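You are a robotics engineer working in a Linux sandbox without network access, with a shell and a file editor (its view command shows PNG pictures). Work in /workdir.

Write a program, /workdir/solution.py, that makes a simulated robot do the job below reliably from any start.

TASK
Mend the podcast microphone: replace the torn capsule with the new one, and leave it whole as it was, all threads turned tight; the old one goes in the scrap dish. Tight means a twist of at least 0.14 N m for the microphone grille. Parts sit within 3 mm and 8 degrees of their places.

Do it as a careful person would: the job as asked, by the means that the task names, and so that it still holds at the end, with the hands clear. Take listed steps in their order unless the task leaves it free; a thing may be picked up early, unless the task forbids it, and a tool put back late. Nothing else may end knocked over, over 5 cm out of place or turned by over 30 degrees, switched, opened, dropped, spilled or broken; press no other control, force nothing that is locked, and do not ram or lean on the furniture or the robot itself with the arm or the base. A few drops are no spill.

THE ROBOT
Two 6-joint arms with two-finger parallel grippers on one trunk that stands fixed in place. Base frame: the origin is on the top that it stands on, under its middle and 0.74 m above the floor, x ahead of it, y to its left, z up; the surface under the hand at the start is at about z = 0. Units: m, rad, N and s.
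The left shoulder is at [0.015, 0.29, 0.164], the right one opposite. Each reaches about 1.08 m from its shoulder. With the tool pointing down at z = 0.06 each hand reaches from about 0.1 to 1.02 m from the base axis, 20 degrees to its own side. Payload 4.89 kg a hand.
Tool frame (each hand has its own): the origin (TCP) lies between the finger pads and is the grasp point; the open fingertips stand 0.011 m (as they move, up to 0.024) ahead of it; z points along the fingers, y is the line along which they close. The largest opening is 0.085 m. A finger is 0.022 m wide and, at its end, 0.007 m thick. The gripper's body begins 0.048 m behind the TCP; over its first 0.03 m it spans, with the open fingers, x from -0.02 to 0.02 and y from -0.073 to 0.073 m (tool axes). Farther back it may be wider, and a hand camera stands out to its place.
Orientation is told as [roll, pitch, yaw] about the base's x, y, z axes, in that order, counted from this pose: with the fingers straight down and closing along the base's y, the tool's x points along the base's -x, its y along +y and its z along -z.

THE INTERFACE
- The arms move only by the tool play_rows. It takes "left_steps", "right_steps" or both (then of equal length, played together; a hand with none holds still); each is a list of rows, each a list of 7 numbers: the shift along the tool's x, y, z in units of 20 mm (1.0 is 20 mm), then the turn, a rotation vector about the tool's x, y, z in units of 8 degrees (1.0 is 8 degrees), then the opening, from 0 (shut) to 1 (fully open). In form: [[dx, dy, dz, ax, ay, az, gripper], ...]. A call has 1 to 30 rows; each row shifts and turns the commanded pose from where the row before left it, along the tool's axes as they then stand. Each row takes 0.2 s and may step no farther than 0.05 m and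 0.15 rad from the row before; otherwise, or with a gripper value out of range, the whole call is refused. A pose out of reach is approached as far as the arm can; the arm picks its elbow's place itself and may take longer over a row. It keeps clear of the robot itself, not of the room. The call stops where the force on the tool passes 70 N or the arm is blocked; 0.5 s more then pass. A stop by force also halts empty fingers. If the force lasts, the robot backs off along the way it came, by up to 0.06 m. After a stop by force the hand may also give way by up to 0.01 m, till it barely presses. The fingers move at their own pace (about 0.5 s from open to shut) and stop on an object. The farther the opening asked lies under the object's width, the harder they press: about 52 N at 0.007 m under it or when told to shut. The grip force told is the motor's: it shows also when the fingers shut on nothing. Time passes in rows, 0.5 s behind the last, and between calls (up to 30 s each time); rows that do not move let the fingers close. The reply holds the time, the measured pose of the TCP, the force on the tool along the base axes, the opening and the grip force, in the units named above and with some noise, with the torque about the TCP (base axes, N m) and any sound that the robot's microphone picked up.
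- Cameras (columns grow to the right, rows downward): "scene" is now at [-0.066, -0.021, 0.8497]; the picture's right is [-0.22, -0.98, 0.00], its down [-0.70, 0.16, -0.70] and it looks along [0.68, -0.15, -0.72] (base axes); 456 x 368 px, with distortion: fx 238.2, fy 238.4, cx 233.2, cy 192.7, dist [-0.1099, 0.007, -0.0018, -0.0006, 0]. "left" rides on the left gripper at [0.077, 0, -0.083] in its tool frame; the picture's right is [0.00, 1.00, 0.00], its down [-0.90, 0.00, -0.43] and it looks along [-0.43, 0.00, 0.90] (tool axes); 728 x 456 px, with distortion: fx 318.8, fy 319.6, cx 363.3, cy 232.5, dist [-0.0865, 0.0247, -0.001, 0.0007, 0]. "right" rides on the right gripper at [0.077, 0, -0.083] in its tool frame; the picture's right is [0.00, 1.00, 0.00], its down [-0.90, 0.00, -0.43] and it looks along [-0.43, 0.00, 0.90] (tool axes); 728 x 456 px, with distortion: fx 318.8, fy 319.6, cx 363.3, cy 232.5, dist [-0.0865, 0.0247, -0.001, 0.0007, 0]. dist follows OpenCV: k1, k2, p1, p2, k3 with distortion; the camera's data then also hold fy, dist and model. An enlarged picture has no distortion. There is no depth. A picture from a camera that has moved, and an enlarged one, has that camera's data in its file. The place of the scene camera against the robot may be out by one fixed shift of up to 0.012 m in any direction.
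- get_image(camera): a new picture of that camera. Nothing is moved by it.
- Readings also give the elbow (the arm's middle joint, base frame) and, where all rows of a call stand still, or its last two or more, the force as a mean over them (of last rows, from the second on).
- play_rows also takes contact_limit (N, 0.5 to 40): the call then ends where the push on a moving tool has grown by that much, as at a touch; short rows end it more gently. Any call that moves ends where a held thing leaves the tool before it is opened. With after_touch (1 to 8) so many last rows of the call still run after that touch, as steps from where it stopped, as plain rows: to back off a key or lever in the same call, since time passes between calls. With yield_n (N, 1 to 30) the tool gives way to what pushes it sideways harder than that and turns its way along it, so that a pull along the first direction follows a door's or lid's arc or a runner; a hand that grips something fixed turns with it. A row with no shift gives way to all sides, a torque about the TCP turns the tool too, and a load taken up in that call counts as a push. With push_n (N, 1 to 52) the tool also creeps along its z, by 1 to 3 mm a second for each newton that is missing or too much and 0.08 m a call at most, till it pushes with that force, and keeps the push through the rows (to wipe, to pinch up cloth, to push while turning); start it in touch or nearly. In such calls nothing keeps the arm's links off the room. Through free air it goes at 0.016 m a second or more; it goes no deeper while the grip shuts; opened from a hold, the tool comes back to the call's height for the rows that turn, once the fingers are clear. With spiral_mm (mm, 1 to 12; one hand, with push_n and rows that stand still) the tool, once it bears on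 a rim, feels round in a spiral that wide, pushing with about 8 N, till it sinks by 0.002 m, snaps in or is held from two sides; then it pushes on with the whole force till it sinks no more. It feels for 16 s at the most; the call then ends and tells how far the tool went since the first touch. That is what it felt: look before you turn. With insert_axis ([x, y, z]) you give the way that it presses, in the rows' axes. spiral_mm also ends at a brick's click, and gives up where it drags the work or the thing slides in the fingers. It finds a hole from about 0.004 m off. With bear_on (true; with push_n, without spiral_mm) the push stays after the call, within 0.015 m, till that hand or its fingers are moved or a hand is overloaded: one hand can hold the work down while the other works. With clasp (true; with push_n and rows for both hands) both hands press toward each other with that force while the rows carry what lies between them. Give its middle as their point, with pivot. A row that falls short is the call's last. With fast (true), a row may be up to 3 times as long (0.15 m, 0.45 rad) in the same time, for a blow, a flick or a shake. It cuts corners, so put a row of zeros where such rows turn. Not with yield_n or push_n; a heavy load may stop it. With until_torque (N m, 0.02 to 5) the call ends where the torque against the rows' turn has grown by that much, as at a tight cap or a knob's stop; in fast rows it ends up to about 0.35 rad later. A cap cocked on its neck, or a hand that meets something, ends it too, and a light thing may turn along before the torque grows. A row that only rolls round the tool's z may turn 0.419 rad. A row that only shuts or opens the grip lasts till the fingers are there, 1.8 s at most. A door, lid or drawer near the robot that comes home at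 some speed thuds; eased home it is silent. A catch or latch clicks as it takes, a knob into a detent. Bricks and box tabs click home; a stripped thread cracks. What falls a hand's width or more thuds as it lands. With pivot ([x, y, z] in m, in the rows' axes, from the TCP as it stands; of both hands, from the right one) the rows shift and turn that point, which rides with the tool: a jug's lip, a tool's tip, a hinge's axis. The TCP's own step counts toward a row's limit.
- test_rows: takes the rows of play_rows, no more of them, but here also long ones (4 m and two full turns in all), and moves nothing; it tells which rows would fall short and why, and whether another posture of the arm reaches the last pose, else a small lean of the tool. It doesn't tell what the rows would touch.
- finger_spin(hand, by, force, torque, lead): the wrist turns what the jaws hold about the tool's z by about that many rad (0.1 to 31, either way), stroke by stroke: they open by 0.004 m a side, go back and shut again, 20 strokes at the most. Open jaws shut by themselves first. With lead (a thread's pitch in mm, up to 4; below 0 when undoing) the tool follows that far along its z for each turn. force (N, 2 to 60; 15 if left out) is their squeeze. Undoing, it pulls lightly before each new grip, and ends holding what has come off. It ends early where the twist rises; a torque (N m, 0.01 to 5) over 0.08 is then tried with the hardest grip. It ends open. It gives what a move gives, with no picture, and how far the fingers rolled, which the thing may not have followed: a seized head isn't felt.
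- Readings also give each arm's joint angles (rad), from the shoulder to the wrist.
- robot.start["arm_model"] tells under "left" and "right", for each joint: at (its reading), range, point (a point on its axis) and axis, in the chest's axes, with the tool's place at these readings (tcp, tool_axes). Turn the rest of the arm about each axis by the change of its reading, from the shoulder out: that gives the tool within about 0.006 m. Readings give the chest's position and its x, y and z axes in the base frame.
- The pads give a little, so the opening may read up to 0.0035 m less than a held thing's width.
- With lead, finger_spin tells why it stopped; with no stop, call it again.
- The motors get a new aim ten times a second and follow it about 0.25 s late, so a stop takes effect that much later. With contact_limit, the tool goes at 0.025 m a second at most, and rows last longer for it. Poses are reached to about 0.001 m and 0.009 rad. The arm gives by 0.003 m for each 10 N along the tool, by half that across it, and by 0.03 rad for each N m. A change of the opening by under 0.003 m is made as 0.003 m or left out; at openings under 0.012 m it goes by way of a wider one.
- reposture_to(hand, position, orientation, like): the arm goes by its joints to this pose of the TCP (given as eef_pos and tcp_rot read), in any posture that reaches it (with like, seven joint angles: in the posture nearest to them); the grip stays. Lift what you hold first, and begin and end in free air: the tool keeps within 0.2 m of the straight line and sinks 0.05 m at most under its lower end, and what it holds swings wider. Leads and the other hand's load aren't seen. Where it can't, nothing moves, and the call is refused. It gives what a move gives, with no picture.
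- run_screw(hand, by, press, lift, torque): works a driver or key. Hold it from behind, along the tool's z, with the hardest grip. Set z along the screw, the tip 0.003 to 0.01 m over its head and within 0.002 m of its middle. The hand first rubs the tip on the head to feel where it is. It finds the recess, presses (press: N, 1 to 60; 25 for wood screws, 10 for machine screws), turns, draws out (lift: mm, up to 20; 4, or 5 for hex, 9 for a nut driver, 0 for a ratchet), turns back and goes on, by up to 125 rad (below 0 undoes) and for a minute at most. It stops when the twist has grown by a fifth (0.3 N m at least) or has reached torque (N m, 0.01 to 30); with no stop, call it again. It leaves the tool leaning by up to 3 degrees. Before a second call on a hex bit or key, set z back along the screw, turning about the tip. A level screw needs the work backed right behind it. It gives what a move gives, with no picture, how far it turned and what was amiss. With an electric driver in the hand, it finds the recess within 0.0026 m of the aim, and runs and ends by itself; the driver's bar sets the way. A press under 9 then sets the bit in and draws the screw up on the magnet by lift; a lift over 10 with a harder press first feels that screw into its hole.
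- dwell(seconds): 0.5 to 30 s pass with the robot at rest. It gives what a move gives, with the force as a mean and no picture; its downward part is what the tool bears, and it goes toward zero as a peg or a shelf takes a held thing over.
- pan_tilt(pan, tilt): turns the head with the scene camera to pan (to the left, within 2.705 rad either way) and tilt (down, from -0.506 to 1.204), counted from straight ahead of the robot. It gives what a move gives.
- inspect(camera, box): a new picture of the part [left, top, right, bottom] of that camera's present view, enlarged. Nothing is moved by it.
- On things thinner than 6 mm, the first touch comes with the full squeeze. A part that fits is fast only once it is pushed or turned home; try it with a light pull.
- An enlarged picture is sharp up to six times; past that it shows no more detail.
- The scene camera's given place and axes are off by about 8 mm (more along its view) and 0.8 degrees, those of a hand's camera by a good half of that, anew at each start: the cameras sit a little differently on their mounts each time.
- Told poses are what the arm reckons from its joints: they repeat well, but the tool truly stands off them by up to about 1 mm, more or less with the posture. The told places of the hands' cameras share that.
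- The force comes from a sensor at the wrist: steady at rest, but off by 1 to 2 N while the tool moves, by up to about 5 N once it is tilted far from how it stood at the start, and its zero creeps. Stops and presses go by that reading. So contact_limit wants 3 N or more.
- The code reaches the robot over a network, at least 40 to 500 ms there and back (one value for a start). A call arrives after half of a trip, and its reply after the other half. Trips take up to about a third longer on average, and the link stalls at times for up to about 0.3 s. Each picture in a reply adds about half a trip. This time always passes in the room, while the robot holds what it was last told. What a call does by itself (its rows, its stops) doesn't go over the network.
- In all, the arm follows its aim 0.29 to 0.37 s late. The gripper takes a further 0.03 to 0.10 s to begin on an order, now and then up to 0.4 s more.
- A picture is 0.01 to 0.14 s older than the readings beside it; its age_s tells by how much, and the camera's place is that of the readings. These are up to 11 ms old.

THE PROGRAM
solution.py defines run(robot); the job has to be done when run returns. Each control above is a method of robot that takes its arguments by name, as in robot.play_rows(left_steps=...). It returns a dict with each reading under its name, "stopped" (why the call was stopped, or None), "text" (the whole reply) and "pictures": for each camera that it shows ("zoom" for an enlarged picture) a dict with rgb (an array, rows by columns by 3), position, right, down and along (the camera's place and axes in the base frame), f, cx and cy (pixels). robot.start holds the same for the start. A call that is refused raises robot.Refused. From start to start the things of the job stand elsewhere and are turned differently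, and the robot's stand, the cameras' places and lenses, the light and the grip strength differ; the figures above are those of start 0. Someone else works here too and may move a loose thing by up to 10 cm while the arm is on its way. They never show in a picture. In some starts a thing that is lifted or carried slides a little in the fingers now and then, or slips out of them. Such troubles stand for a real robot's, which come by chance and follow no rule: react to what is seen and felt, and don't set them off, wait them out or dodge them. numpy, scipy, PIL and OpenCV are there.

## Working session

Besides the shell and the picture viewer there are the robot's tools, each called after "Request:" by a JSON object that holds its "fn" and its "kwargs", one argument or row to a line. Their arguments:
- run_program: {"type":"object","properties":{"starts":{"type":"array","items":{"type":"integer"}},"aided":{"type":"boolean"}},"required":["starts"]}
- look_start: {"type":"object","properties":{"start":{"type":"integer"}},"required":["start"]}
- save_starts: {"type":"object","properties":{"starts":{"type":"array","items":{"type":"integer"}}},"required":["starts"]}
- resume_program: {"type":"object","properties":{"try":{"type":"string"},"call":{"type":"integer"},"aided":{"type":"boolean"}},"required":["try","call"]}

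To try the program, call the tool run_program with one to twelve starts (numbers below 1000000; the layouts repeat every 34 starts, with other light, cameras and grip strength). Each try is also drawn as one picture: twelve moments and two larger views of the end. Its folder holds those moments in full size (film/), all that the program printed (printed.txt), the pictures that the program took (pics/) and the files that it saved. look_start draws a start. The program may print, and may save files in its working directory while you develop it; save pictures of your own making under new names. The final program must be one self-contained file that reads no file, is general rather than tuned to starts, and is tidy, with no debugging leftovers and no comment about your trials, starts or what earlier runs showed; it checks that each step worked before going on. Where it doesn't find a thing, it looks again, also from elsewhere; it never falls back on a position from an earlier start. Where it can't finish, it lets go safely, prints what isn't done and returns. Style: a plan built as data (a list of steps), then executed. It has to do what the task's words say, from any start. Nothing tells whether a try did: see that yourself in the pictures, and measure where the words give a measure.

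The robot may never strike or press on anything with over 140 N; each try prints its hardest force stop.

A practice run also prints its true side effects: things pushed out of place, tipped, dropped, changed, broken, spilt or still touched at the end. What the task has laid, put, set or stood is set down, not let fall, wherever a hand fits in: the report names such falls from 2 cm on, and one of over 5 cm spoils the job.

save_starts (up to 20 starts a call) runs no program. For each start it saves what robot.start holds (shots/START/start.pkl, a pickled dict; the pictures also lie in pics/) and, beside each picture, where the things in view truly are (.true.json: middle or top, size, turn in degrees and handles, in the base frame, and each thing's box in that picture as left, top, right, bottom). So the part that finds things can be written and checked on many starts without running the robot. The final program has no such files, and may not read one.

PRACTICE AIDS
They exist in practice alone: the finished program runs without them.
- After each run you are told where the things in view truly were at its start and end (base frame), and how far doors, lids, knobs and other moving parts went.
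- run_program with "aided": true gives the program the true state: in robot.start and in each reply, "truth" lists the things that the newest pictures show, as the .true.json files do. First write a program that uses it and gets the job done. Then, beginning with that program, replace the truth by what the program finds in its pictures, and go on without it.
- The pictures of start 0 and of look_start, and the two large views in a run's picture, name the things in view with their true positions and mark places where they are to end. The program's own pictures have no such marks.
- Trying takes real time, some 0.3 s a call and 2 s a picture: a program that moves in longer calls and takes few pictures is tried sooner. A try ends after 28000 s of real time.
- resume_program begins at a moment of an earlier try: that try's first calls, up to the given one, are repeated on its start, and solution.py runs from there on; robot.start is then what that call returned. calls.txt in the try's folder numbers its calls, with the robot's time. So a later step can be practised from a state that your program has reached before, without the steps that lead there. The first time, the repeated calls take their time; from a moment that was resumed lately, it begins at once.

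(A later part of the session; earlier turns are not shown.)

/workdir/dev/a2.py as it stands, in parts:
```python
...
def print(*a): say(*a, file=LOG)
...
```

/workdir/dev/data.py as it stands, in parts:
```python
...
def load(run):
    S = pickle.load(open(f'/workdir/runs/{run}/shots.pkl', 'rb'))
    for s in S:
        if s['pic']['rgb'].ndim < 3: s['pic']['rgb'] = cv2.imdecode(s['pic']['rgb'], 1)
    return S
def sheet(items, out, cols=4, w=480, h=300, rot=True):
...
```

```bash
cd /workdir && cat dev/a2.py dev/data.py dev/vz.py
```

```text
import numpy as np, cv2, pickle, time
from scipy.spatial.transform import Rotation
DOWN = np.diag([-1.0, 1.0, -1.0]); UP = np.array([0, 0, 1.0]); FLAT = np.array([1, 1, 0.0])
def pose(yaw=0.0, pitch=0.0, roll=0.0): return Rotation.from_euler('xyz', [roll, pitch, yaw]).as_matrix() @ DOWN
rad = np.radians
class Trouble(Exception): pass
class Lost(Exception): pass
class Arm:
    def __init__(s, st, side):
        s.st, s.side = st, side; s.opening = min(0.085, s.read('gripper_width')); s.sync(); s.load = None
    def read(s, k): return s.st['last'][f'{s.side}_{k}']
    @property
    def pos(s): return np.array(s.read('eef_pos'))
    @property
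    def rot(s): r, p, y = s.read('tcp_rot'); return pose(y, p, r)
    @property
    def force(s): return np.array(s.st['last'].get(s.side + '_mean force', s.read('contact_force')))
    def sync(s): s.p, s.R = s.pos, s.rot
    def show(s, tag=''):
        o = s.st['last']; h = s.side
        print(f"{tag} t{o['time']} {h[0]}", o[h + '_eef_pos'], o[h + '_tcp_rot'], 'F', s.force.round(1).tolist(), 'T', o[h + '_torque'], 'w', o[h + '_gripper_width'], 'g', o[h + '_gripper_force'], o.get('heard', ''), (o['stopped'] or '')[11:70])
    def play(s, poses, still=0, **k):
        rows, p, R = [], s.p, s.R
        for q, Q in poses:
            rows.append([*(R.T @ (q - p) / 0.02), *(Rotation.from_matrix(R.T @ Q).as_rotvec() / rad(8)), s.opening / 0.085]); p, R = q, Q
        rows += [[0] * 6 + [s.opening / 0.085]] * still
        rows = np.array(rows).tolist()
        for i in range(0, len(rows), 30):
            o = s.st['last'] = s.st['robot'].play_rows(**{s.side + '_steps': rows[i:i + 30]}, **k)
            if o.get('heard'): s.show('HEARD')
            if o['stopped']:
                s.sync(); return o['stopped']
        s.p, s.R = p, R
    def line(s, p0, R0, p1, R1, step):
        rv = Rotation.from_matrix(R0.T @ R1).as_rotvec()
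        n = max(1, int(np.ceil(max(np.linalg.norm(p1 - p0) / step, np.linalg.norm(rv) / 0.14))))
        return [(p0 + (p1 - p0) * i / n, R0 @ Rotation.from_rotvec(rv * i / n).as_matrix()) for i in range(1, n + 1)]
    def move(s, *pts, R=None, step=0.04, opening=None, still=0, **k):
        if opening is not None: s.opening = opening
        poses, p, Q = [], s.p, s.R
        for q in pts:
            q = np.array(q, float); poses += s.line(p, Q, q, Q if R is None else R, step); p, Q = poses[-1]
        return s.play(poses, still, **k)
    def go(s, *pts, **k):
        for q in pts:
            for i in range(3):
                stop = s.move(q, **k)
                if stop: s.show('STOP')
                if stop and 'left the tool' not in stop: raise Trouble(stop)
                if s.load: s.st['check'](stop)
                if not stop: break
    def settle(s, p, R=None, **k):
        R = s.R if R is None else R
        s.go(p, R=R, still=1, **k)
        e, a = np.linalg.norm(s.pos - p), Rotation.from_matrix(s.rot @ R.T).magnitude()
        if e > 0.0006 or a > 0.006:
            s.sync(); s.go(p, R=R, still=1); print('   settle', round(e, 4), round(a, 4), '->', round(np.linalg.norm(s.pos - p), 4), round(Rotation.from_matrix(s.rot @ R.T).magnitude(), 4))
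    def shift(s, dz, **k): return s.move(s.p + UP * dz, **k)
    def grip(s, w): s.opening = w; return s.play([], 1)
    def turn(s, a, dz=0, step=0.4, still=0, about=None, **k):
        n = int(np.ceil(abs(a) / step)); c = s.p if about is None else about; Q = [Rotation.from_rotvec(UP * a * i / n).as_matrix() for i in range(n + 1)]
        return s.play([(c + Q[i] @ (s.p - c) + UP * dz * i / n, Q[i] @ s.R) for i in range(1, n + 1)], still, **k)

FOAM, GRILLE, SCREEN, OLD, NEW, MIC, DISH = 'foam windscreen', 'microphone grille', 'inner pop screen', 'torn capsule', 'new capsule', 'podcast microphone', 'scrap dish'
#            seat foot, TCP over foot, open, hold, top under it
PART = {FOAM: (0.132, 0.031, 0.076, 0.044, 0.186), GRILLE: (0.120, 0.045, 0.062, 0.042, 0.178), SCREEN: (0.128, 0.038, 0.054, 0.034, 0.172)}
LOG = open('log.txt', 'w', buffering=1); say = print
def print(*a): say(*a, file=LOG)
def run(robot):
    st = {'robot': robot, 'last': robot.start}
    R, L = Arm(st, 'right'), Arm(st, 'left')
    known = {}; shots = []
    def note(o, tag):
        o = {'truth': [t for t in o['truth'] if 'reel' not in t['name']]}
        for t in o['truth']:
            if 'centre' not in t or 'size' not in t: continue
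            k = known.get(t['name'])
            if k is None or np.abs(np.subtract(k['centre'], t['centre'])).max() > 0.0015 or abs(k['tilt'] - t['tilt']) > 1 or abs(k['yaw'] - t['yaw']) > 3:
                print('      truth', tag, st['last']['time'], t['name'], t['centre'], t['yaw'], t['tilt'])
            known[t['name']] = t
    def look(arm, tag, p=None, half=None):
        if p is None: o = robot.get_image(camera=arm.side); pic = o['pictures'][arm.side]
        else:
            Q = arm.rot; c = arm.pos + Q @ [0.077, 0, -0.083]
            q = np.array([[0, 1, 0], [-0.9035, 0, -0.4286], [-0.4286, 0, 0.9035]]) @ Q.T @ (np.array(p) - c)
            u, v, hh = 363 + 319 * q[0] / q[2], 232 + 319 * q[1] / q[2], 319 * half / q[2]
            o = robot.inspect(camera=arm.side, box=[int(x) for x in (max(0, u - hh * 1.6), max(0, v - hh), min(728, u + hh * 1.6), min(456, v + hh))]); pic = o['pictures']['zoom']
        note(o, tag)
        shots.append(dict(tag=tag, side=arm.side, pic={**pic, 'rgb': cv2.imencode('.png', pic['rgb'])[1]}, truth=o['truth'], known=dict(known), tools={a.side: (a.pos, a.rot, a.read('gripper_width')) for a in (R, L)}))
    def scene(tag): note(robot.get_image(camera='scene'), 'scene ' + tag)
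    def check(stop):
        if R.load == FOAM:
            if stop or R.read('gripper_force') < 0.8:
                look(R, 'foam check')
                if np.linalg.norm(known[FOAM]['centre'] - R.pos) > 0.03: raise Lost()
        elif R.read('gripper_width') < max(R.opening + 0.002, 0.02): raise Lost()
    st['check'] = check
    def xy(n): return np.array(known[n]['centre']) * FLAT
    def M(): return xy(MIC)
    def on_mic(n): return np.linalg.norm(xy(n) - M()) < 0.008 and known[n]['centre'][2] > 0.14
    note(robot.start, 'start'); scene('start')
    RO = pose(rad(-90), rad(-55))
    def observe():
        p = M() + [0, 0.25, 0.165] - RO @ [0.077, 0, -0.083]
        if np.linalg.norm(p - L.p) > 0.012: L.go(p, R=RO, opening=0.085, still=1)
    def standby(): L.go(M() + [0.05, 0.24, 0.48], R=RO)
    RH = pose(rad(-80), rad(-55))
    def steady():
        H = M() + UP * 0.08 - RH[:, 2] * FLAT * 0.005
        L.go(H - RH[:, 2] * 0.07, R=RH, opening=0.07); L.go(H, step=0.02); L.grip(0.0); L.shift(-0.002); L.show('hold')
    def let_go(): L.opening = 0.075; L.sync(); L.play([], 1); L.go(L.p - RH[:, 2] * 0.07); observe()
    def hover(z, tag, half=0.07, Q=pose(), **k):
        for i in range(3):
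            m = M(); R.settle(m + UP * z, R=Q, **k); look(R, tag, m + UP * 0.13, half)
            if np.linalg.norm(M() - m) < 0.005: return
    def fetch(name):
        foot, over, opening, hold, under = PART[name]
        for i in range(3):
            P = xy(name); R.go(P + UP * R.p[2], R=pose(), opening=opening); R.settle(P + UP * (0.01 + over + 0.07))
            look(R, 'fetch ' + name, known[name]['centre'], 0.05)
            if np.linalg.norm(xy(name) - P) < 0.005: break
        if known[name]['tilt'] > 10: raise Trouble(name + ' lies')
        R.go(xy(name) + UP * (known[name]['foot_top_z'][0] + over), step=0.02); R.grip(hold); R.load = name; R.show('gripped ' + name)
    def free(name):
        foot, over, opening, hold, under = PART[name]
        hover(under + 0.055, 'top ' + name, opening=opening, Q=pose(rad(90) if name == FOAM else 0)); look(L, 'side on ' + name, M() + UP * 0.15, 0.055)
        if name == FOAM: steady()
        R.go(M() + UP * (known[name]['foot_top_z'][0] + over), step=0.02)
        if name == FOAM:
            R.grip(0.053); R.show('foam grip')
            for i in range(8):
                R.shift(0.021 if i < 2 else 0.01, step=0.0055); R.show('pull')
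                if R.read('gripper_force') < 4: break
            R.grip(0.044); R.shift(0.01); R.show('off'); let_go()
        elif name == GRILLE:
            R.turn(-2.45)
            for k in range(7):
                R.grip(hold); R.turn(5.5, 0.00087); R.shift(0.002, still=2); R.show('unscrew')
                if R.force[2] > -2.5: break
                R.opening = 0.058; R.shift(-0.002); R.turn(-5.5)
        else: R.grip(hold); R.show('screen')
        R.load = name
        R.go(M() + UP * max(R.p[2], under + over + 0.014), step=0.012); look(L, 'off ' + name, M() + UP * (under + 0.01), 0.055)
        if known[name]['foot_top_z'][0] < under + 0.006:
            print('LOW', known[name]['foot_top_z']); R.go(R.p + UP * (under + 0.012 - known[name]['foot_top_z'][0]), step=0.012)
        if name == GRILLE: R.turn(-R.read('tcp_rot')[2] % -(2 * np.pi))
    def take_off(name, spot):
        foot, over, opening, hold, under = PART[name]
        free(name)
        R.go(spot + UP * R.p[2], step=0.03); R.go(spot + UP * (0.01 + over + 0.025), step=0.03)
        look(R, 'held ' + name, R.pos + UP * -0.005, 0.05)
        R.shift(-0.045, step=0.01, contact_limit=3); R.show('parked'); R.load = None
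        R.grip(opening); R.go(spot + UP * 0.12); R.go(spot + UP * 0.24, R=pose())
    def align(name, zfoot, half, Q=pose(), z=0.245):
        m = M(); R.go(R.p * FLAT + UP * z, step=0.03); R.go(m + UP * z, R=Q, step=0.03); observe()
        look(R, 'carry ' + name)
        k = known[name]; R.settle(R.pos + M() - xy(name) + UP * (zfoot - k['foot_top_z'][0]), step=0.02)
        look(L, 'side ' + name, M() + UP * (zfoot - 0.003), half); look(R, 'own ' + name, M() + UP * (zfoot + 0.005), half + 0.012)
        R.show('aligned ' + name); R.load = None
    def survey():
        standby(); R.settle(M() + UP * 0.33, R=pose()); look(R, 'survey'); look(R, 'cal', M() + UP * 0.1, 0.085)
        hover(0.25, 'cal')
        for yaw in (-120, 120):
            R.turn(rad(yaw) - R.read('tcp_rot')[2], still=1); look(R, 'cal', M() + UP * 0.13, 0.075)
        R.turn(-rad(120)); observe(); look(L, 'side whole', M() + UP * 0.11, 0.1)
    def scrap():
        if on_mic(OLD):
            hover(0.22, 'top old', 0.06, opening=0.042); look(L, 'side old0', M() + UP * 0.145, 0.035)
            steady()
            look(R, 'top held', M() + UP * 0.14, 0.04)
            yaw = rad(known[OLD]['yaw'] - 90)
            R.go(xy(OLD) + UP * 0.1675, R=pose(yaw), opening=0.04, step=0.02); R.grip(0.0); R.show('old')
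            for i in range(12):
                R.shift(0.004, still=2); R.show('pull')
                if R.pos[2] > 0.176: break
            R.shift(0.02); let_go()
        else: raise Trouble('old is down')
        R.load = OLD
        RD = pose(rad(115), rad(30)); print('lean', RD[:, 2])
        for i in range(3):
            P = xy(DISH); R.go(P + [0.01, 0.02, R.p[2]], R=RD, step=0.03); look(R, 'dish')
            if np.linalg.norm(P - xy(DISH)) < 0.005: break
        tip = P + [0.006, -0.012, 0.014]
        R.go(tip + UP * 0.1 - RD[:, 2] * 0.0385, R=RD, step=0.03); R.go(tip + UP * 0.02 - RD[:, 2] * 0.0385, step=0.03); look(R, 'dish near')
        R.shift(-0.035, step=0.01, contact_limit=3); R.show('scrapped'); R.load = None
        R.grip(0.038); R.go(R.p - RD[:, 2] * 0.02 + UP * 0.02); R.go(P + [0.01, 0.02, 0.2]); look(R, 'dish after'); R.go(M() + UP * 0.22, R=pose())
    def plug():
        standby()
        hover(0.2, 'top empty', 0.06, opening=0.044); look(R, 'slot', M() + UP * 0.132, 0.028)
        yaw = rad(known[MIC]['yaw'] - 90); RC = pose(0, rad(-30))
        for i in range(3):
            P = xy(NEW)
            if i == 0: R.go(M() + [-0.02, 0.11, 0.2], R=RC); R.go(M() + [-0.02, 0.125, 0.14])
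            R.settle(P + UP * 0.0515 - RC[:, 2] * 0.06)
            look(R, 'fetch new', known[NEW]['centre'], 0.03)
            if np.linalg.norm(xy(NEW) - P) < 0.005: break
        if known[NEW]['tilt'] > 10 or known[NEW]['centre'][2] < 0.04: raise Trouble('new lies')
        R.go(xy(NEW) + UP * 0.0515 - RC[:, 2] * 0.012, step=0.015); R.grip(0.0); R.show('gripped new'); R.load = NEW
        R.go(R.p + UP * 0.02, step=0.01); look(R, 'held new', known[NEW]['centre'] + UP * 0.02, 0.03)
        R.go(M() + [-0.01, 0.115, 0.13], M() + [-0.01, 0.10, 0.2], step=0.03)
        align(NEW, 0.143, 0.025, pose(yaw, rad(-30)), 0.2)
        R.shift(-0.02, step=0.004, contact_limit=5); R.show('touch'); look(L, 'side touch', M() + UP * 0.145, 0.03)
        for i in range(10):
            R.shift(-0.003, still=2); R.show('push')
            if st['last'].get('heard') or R.force[2] > 48: break
        R.move(R.pos + UP * 0.001 - (R.pos - R.p) * FLAT, still=2); R.show('eased')
        R.shift(0.002, still=2); R.show('tug'); R.shift(-0.002); R.grip(0.044); R.go(R.p - R.R[:, 2] * 0.04); R.go(M() + UP * 0.22, R=pose(), still=1)
        look(L, 'side new0', M() + UP * 0.145, 0.035); look(R, 'top new', M() + UP * 0.13, 0.06); print(known[NEW])
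    def put_on(name):
        foot, over, opening, hold, under = PART[name]
        fetch(name); align(name, under + 0.006, 0.05)
        if name == FOAM:
            R.shift(-0.006, step=0.004); R.show('foam on'); R.grip(0.056); R.show('eased'); look(L, 'side foam started', M() + UP * 0.19, 0.05)
            for i in range(4):
                stop = R.move(R.p * FLAT + UP * (foot + over - 0.002), step=0.005, contact_limit=10); R.show('foam on')
                if not stop or 'left the tool' not in stop: break
        else:
            R.shift(-0.07, step=0.005, contact_limit=4); R.show(name + ' on')
        if name == GRILLE:
            look(L, 'side grille on', M() + UP * 0.14, 0.035); print(known[GRILLE])
            for k in range(7):
                R.shift(-0.005, step=0.002, contact_limit=4); R.show('pressed')
                a = -2.45 if k == 0 else -5.4
                stop = R.turn(a, a * 0.00016, step=0.3, until_torque=0.1, about=M()); R.show('screwed')
                if stop: break
                R.grip(0.058); R.turn(2.95 - R.read('tcp_rot')[2]); R.settle(M() + UP * 0.167, pose(2.95)); R.grip(0.041)
            if R.read('tcp_rot')[2] < -1.8:
                R.grip(0.058); R.turn(2.0); R.grip(0.041)
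            for k in range(14):
                R.turn(-0.05, still=2); R.show('tight')
                if R.read('torque')[2] > 0.22 and k: break
            R.grip(opening); R.shift(0.07); R.turn(-R.read('tcp_rot')[2] - 1e-3, still=1)
        else: R.grip(opening); R.go(M() + UP * 0.24, still=1)
        look(L, 'side done ' + name, M() + UP * 0.15, 0.055); print(known[name], known[MIC]['yaw'])
    m0 = M()
    plan = [(survey,), (take_off, FOAM, m0 + [-0.14, -0.105, 0]), (take_off, GRILLE, m0 + [-0.14, 0, 0]), (take_off, SCREEN, m0 + [-0.14, 0.105, 0]), (scrap,), (plug,), (put_on, SCREEN), (put_on, GRILLE), (put_on, FOAM)]
    events = []
    try:
        for f, *a in plan:
            for attempt in range(3):
                try: f(*a); scene(f.__name__); break
                except Lost:
                    name, R.load = R.load, None; R.show('LOST ' + name); at = R.pos; t = st['last']['time']
                    robot.dwell(seconds=2); R.opening = 0.07; R.go(R.p * FLAT + UP * 0.26, still=1); look(R, 'lost'); look(L, 'lost'); scene('lost')
                    events.append((f.__name__, name, t, at.round(3).tolist(), known[name]['centre'], known[name]['tilt']))
                    if f is take_off and not on_mic(name): break
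    except Trouble as e:
        events.append(str(e)); robot.dwell(seconds=2); look(R, 'trouble'); scene('trouble')
    finally: pickle.dump(shots, open('shots.pkl', 'wb')); say('EVENTS', events); print('EVENTS', events)
import pickle, cv2, numpy as np
def load(run):
    S = pickle.load(open(f'/workdir/runs/{run}/shots.pkl', 'rb'))
    for s in S:
        if s['pic']['rgb'].ndim < 3: s['pic']['rgb'] = cv2.imdecode(s['pic']['rgb'], 1)
    return S
def sheet(items, out, cols=4, w=480, h=300, rot=True):
    rows = (len(items) + cols - 1) // cols; im = np.zeros((rows * h, cols * w, 3), np.uint8)
    for k, (tag, rgb) in enumerate(items):
        f = min(w / rgb.shape[1], h / rgb.shape[0]); r = cv2.resize(rgb, None, fx=f, fy=f, interpolation=cv2.INTER_AREA)[:h, :w]
        if rot: r = np.ascontiguousarray(r[::-1, ::-1])
        cv2.putText(r, tag, (3, 14), 0, 0.45, (255, 255, 0), 1)
        y, x = k // cols * h, k % cols * w; im[y:y + r.shape[0], x:x + r.shape[1]] = r
    cv2.imwrite(out, im[..., ::-1])
import sys, glob; sys.path.insert(0,'/workdir/dev')
from data import *
exec(open('/workdir/src/00_head.py').read()); exec(open('/workdir/src/10_vision.py').read())
np.set_printoptions(precision=2,suppress=True,linewidth=200)
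def draw(view, bodies, scale=1.0, spacing=4):
    im=cv2.resize(view.rgb,None,fx=scale,fy=scale,interpolation=cv2.INTER_CUBIC)
    im=(255*(im/255.)**0.7).astype(np.uint8)
    for b in bodies:
        l,n=view.outline(b,bodies,spacing)
        for u,v in (view.project(l@b.axes.T+b.position)+0.5)*scale-0.5:
            if abs(u)<5000 and abs(v)<5000: cv2.circle(im,(int(round(u*16)),int(round(v*16))),12,(0,255,0),-1,cv2.LINE_AA,4)
    return im
```

```bash
cd /workdir && ls runs && ls runs/019_start4 && python3 -c "
import sys; sys.path.insert(0,'dev')
from data import *
S=load('019_start4')
print([(i,s['tag'],s['side'][0]) for i,s in enumerate(S)])
sheet([(str(i)+' '+s['tag'],s['pic']['rgb']) for i,s in enumerate(S)],'/tmp/s.png',cols=7,w=280,h=176)
print(S[0]['known'].keys())
for k,v in S[-1]['known'].items(): print(v)
" && grep -v truth runs/019_start4/log.txt | cut -c1-170 | head -120
```

```text
002_start1
004_start1
005_start1
006_start1
007_start1
008_start1
008_start14
009_start1
010_start1
011_start1
012_start17
012_start2
012_start20
012_start3
012_start6
012_start7
013_start23
013_start24
013_start7
014_start0
014_start10
014_start11
014_start12
014_start23
014_start24
014_start4
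014_start5
014_start6
014_start7
014_start8
014_start9
015_start23
016_start23
017_start23
018_start6
019_start0
019_start10
019_start11
019_start12
019_start24
019_start4
019_start40
019_start5
019_start57
019_start7
019_start8
019_start9
020_start4
calls.txt
film
film.png
log.txt
pics
printed.txt
shots.pkl
solution.py
[(0, 'survey', 'r'), (1, 'cal', 'r'), (2, 'cal', 'r'), (3, 'cal', 'r'), (4, 'cal', 'r'), (5, 'side whole', 'l'), (6, 'top foam windscreen', 'r'), (7, 'side on foam windscreen', 'l'), (8, 'off foam windscreen', 'l'), (9, 'held foam windscreen', 'r'), (10, 'top microphone grille', 'r'), (11, 'side on microphone grille', 'l'), (12, 'off microphone grille', 'l'), (13, 'held microphone grille', 'r'), (14, 'top inner pop screen', 'r'), (15, 'side on inner pop screen', 'l'), (16, 'off inner pop screen', 'l'), (17, 'held inner pop screen', 'r'), (18, 'top old', 'r'), (19, 'side old0', 'l'), (20, 'top held', 'r'), (21, 'dish', 'r'), (22, 'dish near', 'r'), (23, 'dish after', 'r'), (24, 'top empty', 'r'), (25, 'slot', 'r'), (26, 'fetch new', 'r'), (27, 'held new', 'r'), (28, 'carry new capsule', 'r'), (29, 'side new capsule', 'l'), (30, 'own new capsule', 'r'), (31, 'side touch', 'l'), (32, 'side new0', 'l'), (33, 'top new', 'r'), (34, 'fetch inner pop screen', 'r'), (35, 'carry inner pop screen', 'r'), (36, 'side inner pop screen', 'l'), (37, 'own inner pop screen', 'r'), (38, 'side done inner pop screen', 'l'), (39, 'fetch microphone grille', 'r'), (40, 'carry microphone grille', 'r'), (41, 'side microphone grille', 'l'), (42, 'own microphone grille', 'r'), (43, 'side grille on', 'l'), (44, 'side done microphone grille', 'l'), (45, 'fetch foam windscreen', 'r'), (46, 'carry foam windscreen', 'r'), (47, 'side foam windscreen', 'l'), (48, 'own foam windscreen', 'r'),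 (49, 'side foam started', 'l'), (50, 'side done foam windscreen', 'l')]
dict_keys(['foam windscreen', 'new capsule', 'microphone grille', 'scrap dish', 'podcast microphone', 'podcast microphone tray'])
{'name': 'foam windscreen', 'centre': [0.584, -0.015, 0.205], 'size': [0.06, 0.06, 0.064], 'yaw': 89.0, 'tilt': 10, 'foot_top_z': [0.168, 0.242]}
{'name': 'new capsule', 'centre': [0.589, -0.015, 0.151], 'size': [0.029, 0.012, 0.043], 'yaw': 91.0, 'tilt': 0, 'foot_top_z': [0.129, 0.172]}
{'name': 'microphone grille', 'centre': [0.589, -0.015, 0.153], 'size': [0.048, 0.048, 0.066], 'yaw': 102.0, 'tilt': 0, 'foot_top_z': [0.12, 0.186]}
{'name': 'scrap dish', 'centre': [0.61, -0.215, 0.021], 'size': [0.11, 0.08, 0.022], 'yaw': 90.0, 'tilt': 0, 'foot_top_z': [0.01, 0.032]}
{'name': 'podcast microphone', 'centre': [0.589, -0.015, 0.074], 'size': [0.13, 0.13, 0.128], 'yaw': 91.0, 'tilt': 0, 'foot_top_z': [0.01, 0.138]}
{'name': 'podcast microphone tray', 'centre': [0.52, -0.015, 0.016], 'size': [0.78, 0.33, 0.032], 'yaw': 90.0, 'tilt': 0, 'foot_top_z': [0.0, 0.032]}
{'name': 'microphone leaflet', 'centre': [0.209, 0.037, 0.133], 'size': [0.42, 0.193, 0.265], 'yaw': 90.0, 'tilt': 0, 'foot_top_z': [0.0, 0.265]}
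{'name': 'inner pop screen', 'centre': [0.589, -0.015, 0.153], 'size': [0.038, 0.038, 0.05], 'yaw': 90.0, 'tilt': 0, 'foot_top_z': [0.128, 0.178]}
{'name': 'torn capsule', 'centre': [0.608, -0.211, 0.02], 'size': [0.029, 0.012, 0.043], 'yaw': -159.0, 'tilt': 90, 'foot_top_z': [0.014, 0.026]}
   settle 0.001 0.002 -> 0.0007 0.0
   settle 0.0011 0.0 -> 0.0009 0.0
   settle 0.0011 0.0073 -> 0.0003 0.0068
hold t31.2 l [0.5894, -0.0105, 0.0798] [0.002, -0.961, -1.401] F [0.9, -4.2, 5.1] T [-0.05, -0.23, 0.8] w 0.0465 g 51.4  
foam grip t34.5 r [0.5899, -0.0154, 0.1641] [0.002, 0.005, 1.576] F [-0.5, -0.5, 2.0] T [0.07, -0.03, 0.03] w 0.0573 g 24.3  
pull t36.0 r [0.5893, -0.0157, 0.176] [0.003, 0.009, 1.576] F [0.9, 0.4, -25.2] T [-0.08, -0.36, -0.08] w 0.0573 g 24.0  
pull t37.5 r [0.5896, -0.0155, 0.1986] [0.002, 0.005, 1.576] F [-4.8, -0.6, -11.8] T [0.08, 0.07, -0.03] w 0.0573 g 24.6  
pull t38.7 r [0.5894, -0.0158, 0.2095] [0.0, 0.005, 1.576] F [0.1, 0.6, -23.2] T [0.02, -0.28, 0.07] w 0.0573 g 23.7  
pull t39.9 r [0.5894, -0.0156, 0.218] [-0.005, 0.005, 1.574] F [-4.4, -2.2, -13.5] T [0.13, -0.24, 0.01] w 0.0573 g 24.2  
pull t41.3 r [0.5896, -0.015, 0.2355] [-0.004, 0.002, 1.574] F [-0.1, 0.4, 0.2] T [-0.04, -0.02, -0.01] w 0.0545 g 6.3  row 2 (right hand): the held thing left the tool; 
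pull t42.4 r [0.5895, -0.0151, 0.2448] [-0.004, 0.002, 1.576] F [0.2, -0.6, -0.5] T [0.09, 0.02, -0.01] w 0.0532 g 1.2  
off t44.5 r [0.5896, -0.0151, 0.2552] [-0.004, 0.002, 1.576] F [-0.4, 0.2, -0.8] T [-0.03, -0.07, -0.01] w 0.044 g 3.2  
parked t54.5 r [0.45, -0.1195, 0.0654] [-0.003, 0.001, 1.576] F [-0.2, -0.5, -0.1] T [0.06, -0.04, 0.01] w 0.044 g 2.8  row 1 (right hand): the force on the tool changed 
   settle 0.0008 0.0035 -> 0.001 0.0041
unscrew t73.0 r [0.5892, -0.0151, 0.1671] [-0.002, 0.002, 3.045] F [0.1, 0.2, -4.5] T [0.02, -0.13, -0.01] w 0.0473 g 30.6  
unscrew t84.7 r [0.5892, -0.015, 0.1681] [0.0, 0.002, 3.046] F [0.5, 0.8, -5.2] T [0.0, -0.04, -0.01] w 0.0473 g 29.7  
unscrew t95.8 r [0.5893, -0.0153, 0.1693] [0.002, -0.002, 3.047] F [0.2, 0.4, -5.2] T [0.01, -0.09, 0.01] w 0.0473 g 29.5  
unscrew t107.0 r [0.5893, -0.0155, 0.173] [-0.001, -0.002, 3.047] F [-0.5, -0.6, -0.8] T [0.06, -0.08, -0.01] w 0.0473 g 29.3  
parked t117.5 r [0.4501, -0.0156, 0.057] [0.0, 0.002, 0.002] F [0.2, 0.1, 1.5] T [-0.02, 0.01, 0.02] w 0.0473 g 30.0  row 4 (right hand): the force on the tool changed by
screen t125.8 r [0.5895, -0.0148, 0.1662] [0.002, 0.0, 0.002] F [-0.6, -0.1, 0.4] T [-0.04, -0.1, 0.02] w 0.0385 g 24.8  
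parked t133.6 r [0.4503, 0.0906, 0.0479] [0.002, -0.002, 0.002] F [0.1, -0.3, 1.3] T [0.04, -0.04, 0.02] w 0.0385 g 24.5  row 4 (right hand): the force on the tool change
   settle 0.0008 0.0028 -> 0.0005 0.0035
hold t146.2 l [0.5881, -0.0103, 0.0802] [0.002, -0.96, -1.398] F [0.0, -1.2, 6.1] T [0.1, 0.24, 0.06] w 0.0465 g 51.0  
old t148.8 r [0.5893, -0.0148, 0.1675] [0.002, 0.0, 0.011] F [-0.7, 1.0, 1.0] T [0.04, -0.1, 0.02] w 0.0288 g 52.1  
pull t150.1 r [0.5892, -0.0148, 0.1675] [0.0, 0.0, 0.011] F [0.3, 1.3, -9.2] T [0.03, -0.15, 0.01] w 0.0288 g 51.8  
HEARD t151.4 r [0.5899, -0.0143, 0.1785] [0.003, -0.009, 0.011] F [0.0, 0.6, -17.6] T [0.04, -0.04, -0.02] w 0.0288 g 51.7 pop 
pull t151.4 r [0.5899, -0.0143, 0.1785] [0.003, -0.009, 0.011] F [0.0, 0.6, -17.6] T [0.04, -0.04, -0.02] w 0.0288 g 51.7 pop 
lean [ 0.21130913 -0.45315389 -0.8660254 ]
scrapped t164.4 r [0.6072, -0.2104, 0.0473] [0.004, 0.53, 2.005] F [0.7, 1.0, 1.2] T [-0.1, 0.03, -0.03] w 0.0288 g 51.6  row 4 (right hand): the force on the tool change
   settle 0.001 0.0047 -> 0.0007 0.0076
   settle 0.0009 0.0049 -> 0.0009 0.0055
gripped new t185.4 r [0.6139, 0.1848, 0.0622] [0.002, -0.522, -0.006] F [-0.2, 0.5, 0.6] T [-0.04, 0.08, -0.07] w 0.0288 g 51.9  
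aligned new capsule t196.1 r [0.5832, -0.0146, 0.1824] [0.005, -0.524, 0.012] F [1.0, 0.4, -0.4] T [0.01, 0.14, -0.04] w 0.0288 g 51.9  
touch t198.0 r [0.583, -0.015, 0.1695] [0.005, -0.523, 0.014] F [0.5, 0.1, 0.7] T [0.03, 0.05, 0.0] w 0.0288 g 51.4  row 5 (right hand): the force on the tool changed by 
push t199.4 r [0.583, -0.0149, 0.1694] [0.005, -0.527, 0.012] F [0.1, 0.3, 6.0] T [0.01, 0.07, -0.01] w 0.0288 g 52.0  
push t200.7 r [0.583, -0.0149, 0.1693] [0.005, -0.529, 0.012] F [-0.9, -0.3, 11.8] T [-0.09, 0.13, -0.05] w 0.0288 g 51.9  
push t202.1 r [0.5829, -0.0148, 0.1692] [0.007, -0.532, 0.012] F [-1.8, -0.8, 17.6] T [-0.06, 0.12, -0.02] w 0.0288 g 51.8  
push t203.4 r [0.583, -0.0147, 0.169] [0.007, -0.537, 0.011] F [-2.6, -1.8, 22.6] T [-0.13, 0.01, -0.04] w 0.0288 g 52.0  
push t204.7 r [0.5835, -0.0142, 0.1689] [0.004, -0.545, 0.01] F [-1.7, -2.1, 26.1] T [-0.06, -0.03, -0.04] w 0.0288 g 51.3  
HEARD t206.1 r [0.5829, -0.0146, 0.1666] [0.005, -0.545, 0.009] F [-3.4, -3.1, 29.4] T [-0.07, -0.02, -0.08] w 0.0288 g 51.5 snap 
push t206.1 r [0.5829, -0.0146, 0.1666] [0.005, -0.545, 0.009] F [-3.4, -3.1, 29.4] T [-0.07, -0.02, -0.08] w 0.0288 g 51.5 snap 
eased t207.4 r [0.5831, -0.0146, 0.1666] [0.002, -0.527, 0.011] F [0.4, 0.8, -0.1] T [0.02, 0.0, -0.18] w 0.0288 g 51.8  
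tug t208.7 r [0.5831, -0.0146, 0.1667] [0.002, -0.524, 0.01] F [-0.8, 1.0, -7.8] T [0.01, 0.09, -0.22] w 0.0288 g 52.0  
{'name': 'new capsule', 'centre': [0.589, -0.015, 0.151], 'size': [0.029, 0.012, 0.043], 'yaw': 91.0, 'tilt': 0, 'foot_top_z': [0.129, 0.172]}
   settle 0.0015 0.0049 -> 0.0006 0.0049
gripped inner pop screen t221.4 r [0.45, 0.091, 0.0484] [-0.004, -0.002, 0.002] F [-0.2, 0.4, 1.0] T [-0.04, 0.03, 0.01] w 0.0385 g 25.1  
aligned inner pop screen t226.9 r [0.5894, -0.0152, 0.2168] [-0.004, -0.002, 0.002] F [0.0, -0.3, 0.1] T [0.06, -0.01, 0.02] w 0.0385 g 25.2  
inner pop screen on t230.3 r [0.5896, -0.0149, 0.1661] [-0.004, -0.002, 0.002] F [0.1, 0.2, 0.9] T [0.02, 0.04, 0.02] w 0.0385 g 25.1  row 13 (right hand): the force on t
{'name': 'inner pop screen', 'centre': [0.589, -0.015, 0.153], 'size': [0.038, 0.038, 0.05], 'yaw': 90.0, 'tilt': 0, 'foot_top_z': [0.128, 0.178]} 91.0
   settle 0.0009 0.0111 -> 0.0008 0.0041
gripped microphone grille t239.9 r [0.4519, -0.0164, 0.0551] [0.0, -0.003, 0.002] F [-0.3, 0.1, 0.9] T [0.03, -0.1, 0.01] w 0.0473 g 29.8  
   settle 0.001 0.0041 -> 0.0002 0.0041
aligned microphone grille t246.1 r [0.5901, -0.0146, 0.2288] [-0.002, -0.003, 0.002] F [-0.1, 0.3, -0.3] T [-0.05, -0.01, 0.03] w 0.0473 g 29.9  
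microphone grille on t249.9 r [0.5901, -0.0146, 0.168] [0.0, -0.005, 0.0] F [-0.5, -0.3, 1.3] T [0.08, -0.09, 0.0] w 0.0473 g 29.5  row 15 (right hand): the force on the 
{'name': 'microphone grille', 'centre': [0.589, -0.015, 0.156], 'size': [0.048, 0.048, 0.066], 'yaw': 98.0, 'tilt': 0, 'foot_top_z': [0.123, 0.189]}
pressed t251.2 r [0.5902, -0.0146, 0.168] [-0.002, 0.002, 0.0] F [0.6, 0.0, 1.4] T [0.0, -0.06, 0.0] w 0.0473 g 29.6  row 3 (right hand): the force on the tool changed by
screwed t253.8 r [0.5878, -0.0155, 0.1677] [-0.002, 0.003, -2.451] F [-0.5, 4.9, -2.2] T [-0.08, -0.02, 0.05] w 0.0473 g 29.6  
   settle 0.0006 0.0065 -> 0.0008 0.0059
pressed t264.1 r [0.5884, -0.0146, 0.1676] [0.003, -0.003, 2.953] F [-0.1, 0.4, 0.7] T [-0.05, -0.04, 0.02] w 0.0467 g 31.5  row 3 (right hand): the force on the tool cha
screwed t268.7 r [0.5885, -0.015, 0.1668] [0.003, -0.002, -2.454] F [0.1, 3.8, -0.2] T [-0.01, -0.02, 0.03] w 0.0467 g 31.3  
   settle 0.001 0.0037 -> 0.001 0.003
pressed t277.9 r [0.5897, -0.0148, 0.1678] [0.004, -0.002, 2.946] F [0.3, 0.4, 0.2] T [-0.04, -0.03, 0.03] w 0.0475 g 40.4  row 3 (right hand): the force on the tool chan
screwed t282.5 r [0.5892, -0.0142, 0.1667] [0.004, -0.002, -2.456] F [4.0, 1.1, 0.2] T [-0.03, -0.02, 0.03] w 0.0475 g 40.8  
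   settle 0.0009 0.009 -> 0.001 0.0088
pressed t292.1 r [0.5889, -0.0148, 0.1677] [-0.005, 0.005, 2.948] F [0.3, -0.2, 0.7] T [-0.01, 0.01, -0.01] w 0.0475 g 39.5  row 3 (right hand): the force on the tool cha
screwed t297.8 r [0.5892, -0.0148, 0.1668] [-0.005, 0.005, -2.333] F [-0.9, -0.5, 0.0] T [0.01, -0.08, -0.1] w 0.0475 g 39.4  row 19 (right hand): the torque grew by the 
tight t303.4 r [0.589, -0.0148, 0.1668] [-0.003, 0.005, -0.372] F [-0.4, 0.0, 0.3] T [0.0, -0.1, 0.14] w 0.0475 g 40.0  
tight t304.7 r [0.589, -0.0148, 0.1668] [-0.004, 0.005, -0.417] F [0.1, -0.1, 0.2] T [-0.04, 0.01, 0.16] w 0.0475 g 39.7  
tight t306.1 r [0.589, -0.0148, 0.1668] [-0.003, 0.005, -0.469] F [-0.1, 0.0, 0.4] T [-0.07, -0.03, 0.2] w 0.0475 g 39.9  
tight t307.4 r [0.589, -0.0148, 0.1668] [-0.004, 0.005, -0.519] F [-0.2, -0.2, 0.3] T [-0.02, -0.05, 0.22] w 0.0475 g 40.0  
tight t308.7 r [0.589, -0.0148, 0.1668] [-0.003, 0.005, -0.567] F [-0.0, -0.2, 0.2] T [0.0, -0.01, 0.25] w 0.0475 g 40.4  
{'name': 'microphone grille', 'centre': [0.589, -0.015, 0.153], 'size': [0.048, 0.048, 0.066], 'yaw': 102.0, 'tilt': 0, 'foot_top_z': [0.12, 0.186]} 91.0
   settle 0.0013 0.0114 -> 0.0006 0.0073
gripped foam windscreen t319.9 r [0.45, -0.1191, 0.0417] [0.0, -0.007, 0.002] F [-0.6, -0.0, 2.4] T [0.01, 0.03, 0.02] w 0.0445 g 3.5  
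   settle 0.001 0.0073 -> 0.0004 0.0073
aligned foam windscreen t326.5 r [0.5885, -0.0147, 0.2243] [0.0, 0.002, -0.007] F [-0.5, -0.1, 0.1] T [0.03, -0.09, 0.0] w 0.044 g 4.2  
foam on t327.9 r [0.5878, -0.0149, 0.2185] [0.0, 0.002, -0.007] F [0.0, 0.0, 0.6] T [0.01, -0.01, 0.03] w 0.044 g 3.3  
eased t329.0 r [0.5878, -0.0148, 0.2184] [0.0, 0.002, -0.007] F [-0.1, -0.2, 0.6] T [0.03, -0.01, 0.02] w 0.056 g 0.8  
foam on t330.4 r [0.5874, -0.0147, 0.214] [0.002, 0.001, -0.007] F [0.3, 0.3, -2.4] T [0.04, -0.11, 0.02] w 0.0587 g 14.5  row 4 (right hand): the force on the tool chang
{'name': 'foam windscreen', 'centre': [0.584, -0.015, 0.205], 'size': [0.06, 0.06, 0.064], 'yaw': 89.0, 'tilt': 10, 'foot_top_z': [0.168, 0.242]} 91.0
EVENTS []
```

View /tmp/s.png

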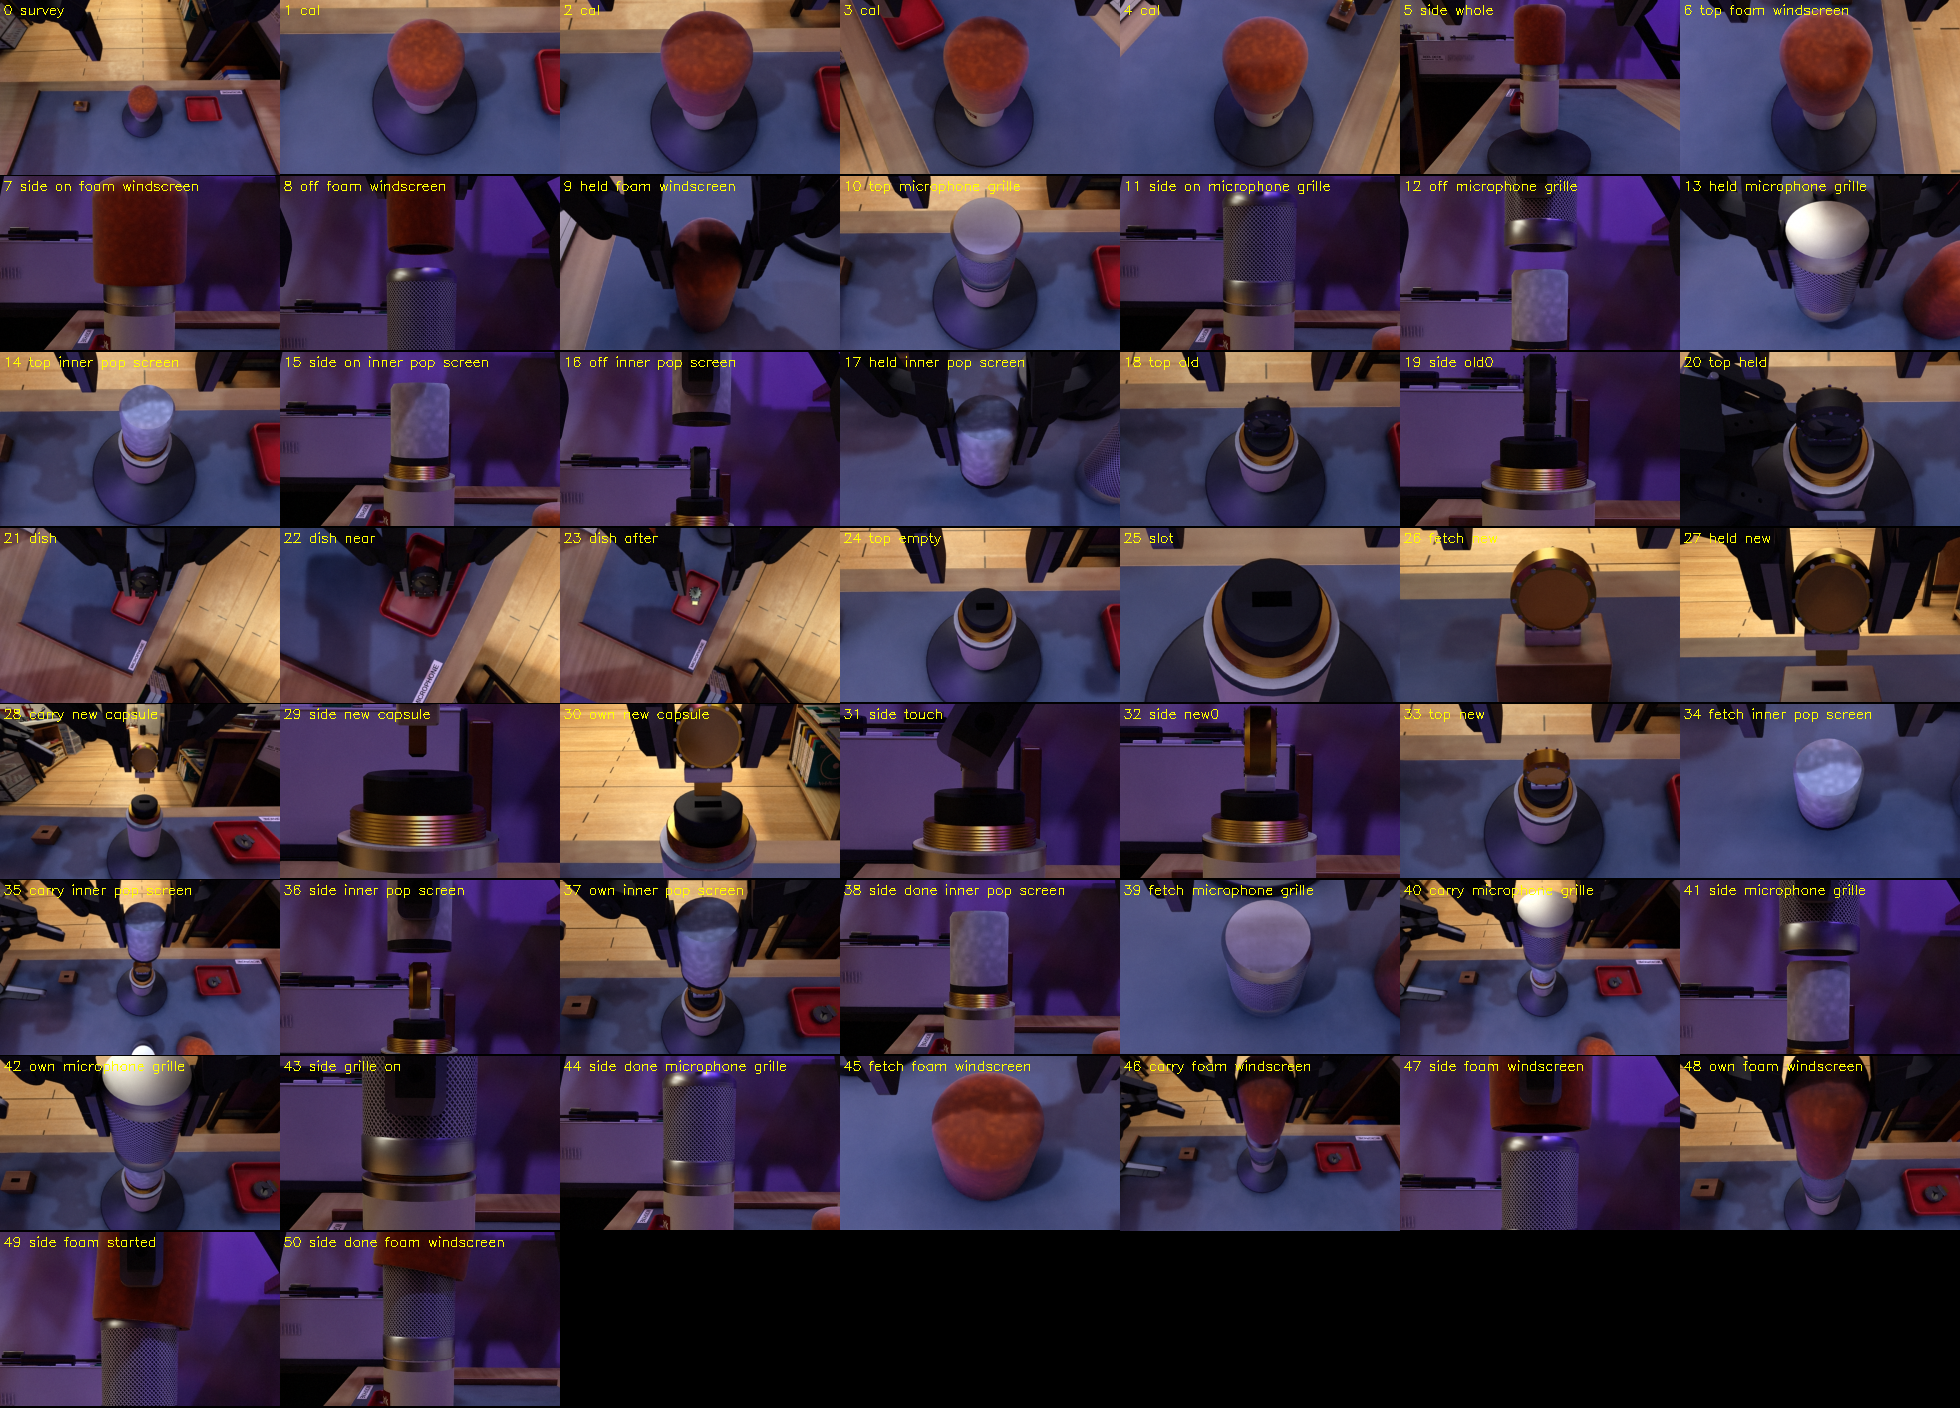

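```bash
cd /workdir && cat dev/f2.py && cat runs/020_start4/log.txt | cut -c1-200; sed -n 1,12p runs/019_start4/calls.txt | cut -c1-250; python3 -c "
import pickle
s=pickle.load(open('shots/4/start.pkl','rb'))
for k,v in s.items():
    if k not in('pictures','arm_model','text'): print(k,v)
print({k:(v if k!='rgb' else v.shape) for k,v in s['pictures']['right'].items()})
"
```

```text
def run(robot):
    st = {'robot': robot, 'last': robot.start}
    R, L = Arm(st, 'right'), Arm(st, 'left'); K = {}
    def tr(tag, cam='left'):
        o = robot.get_image(camera=cam)
        for t in o['truth']:
            K[t['name']] = t
            if 'foam' in t['name']: print('   ', tag, t['centre'], t['yaw'], t['tilt'], t.get('foot_top_z'))
    tr('a'); tr('a', 'right')
    M = np.array(K['podcast microphone']['centre']) * FLAT
    F = lambda: np.array(K['foam windscreen']['centre']) * FLAT
    R.opening = 0.076; R.settle(F() + UP * 0.041, pose())
    for k, dx in enumerate((0, 0.002, -0.003)):
        if k == 0: R.grip(0.0565); R.show('grip')
        else:
            R.settle(M + UP * 0.163); R.grip(0.0565); R.show('grip')
            R.move(M + UP * 0.2, step=0.005); R.show('pull')
        for i in range(4):
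            s = R.move(R.p * FLAT + UP * 0.245, step=0.02); R.show('up')
            if not s: break
        for i in range(4):
            s = R.move(M + UP * 0.245, step=0.02); R.show('over')
            if not s: break
        tr('carry')
        R.settle(R.pos + M + [dx, dx / 2, 0] - F() + UP * (0.19 - K['foam windscreen']['foot_top_z'][0])); tr('aligned')
        for i in range(4):
            R.shift(-0.005 if i < 3 else -0.043, step=0.005, still=2); R.show('down'); tr('b')
        R.grip(0.076); tr('open')
1 0.1 s get_image
2 3.4 s play_rows
3 5.8 s play_rows
4 6.9 s play_rows
5 7.0 s get_image
6 7.0 s inspect
7 8.6 s play_rows
8 9.8 s play_rows
9 9.8 s inspect
10 12.2 s play_rows
11 12.2 s inspect
12 15.4 s play_rows
stopped None
time 0.0
left_eef_pos [0.5113, 0.2316, 0.4065]
left_tcp_rot [0.0, 0.0, 0.0]
left_contact_force [0.1, -0.1, -0.1]
left_torque [0.01, 0.01, 0.0]
left_gripper_width 0.0853
left_gripper_force 0.1
left_joint angles [0.119, -0.04, 0.0, 1.457, 1.417, 1.571, 0.119]
left_elbow [0.042, 0.4149, 0.5888]
right_eef_pos [0.495, -0.2634, 0.394]
right_tcp_rot [0.0, 0.0, 0.0]
right_contact_force [-0.2, 0.2, -0.2]
right_torque [-0.02, -0.02, -0.01]
right_gripper_width 0.0853
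right_gripper_force 0.0
right_joint angles [0.052, -0.11, 0.0, 1.553, 1.443, 1.571, 0.051]
right_elbow [0.0128, -0.415, 0.587]
chest position [0.0001, -0.0001, 0.164]
chest axes [[1.0, 0.0, 0.0], [0.0, 1.0, 0.0], [0.0, 0.0, 1.0]]
head pan, tilt [-0.005, 0.838]
{'position': array([ 0.4184, -0.2637,  0.477 ]), 'right': array([-9.e-04,  1.e+00, -4.e-04]), 'down': array([0.9029, 0.001 , 0.43  ]), 'along': array([ 4.300e-01,  1.000e-04, -9.029e-01]), 'f': 318.8, 'cx': 363.3, 'cy': 232.5, 'fy': 319.6, 'dist': array([-0.0865,  0.0247, -0.001 ,  0.0007,  0.    ]), 'model': 'radial', 'age_s': 0.015, 'rgb': (456, 728, 3)}cat: runs/020_start4/log.txt: No such file or directory
```

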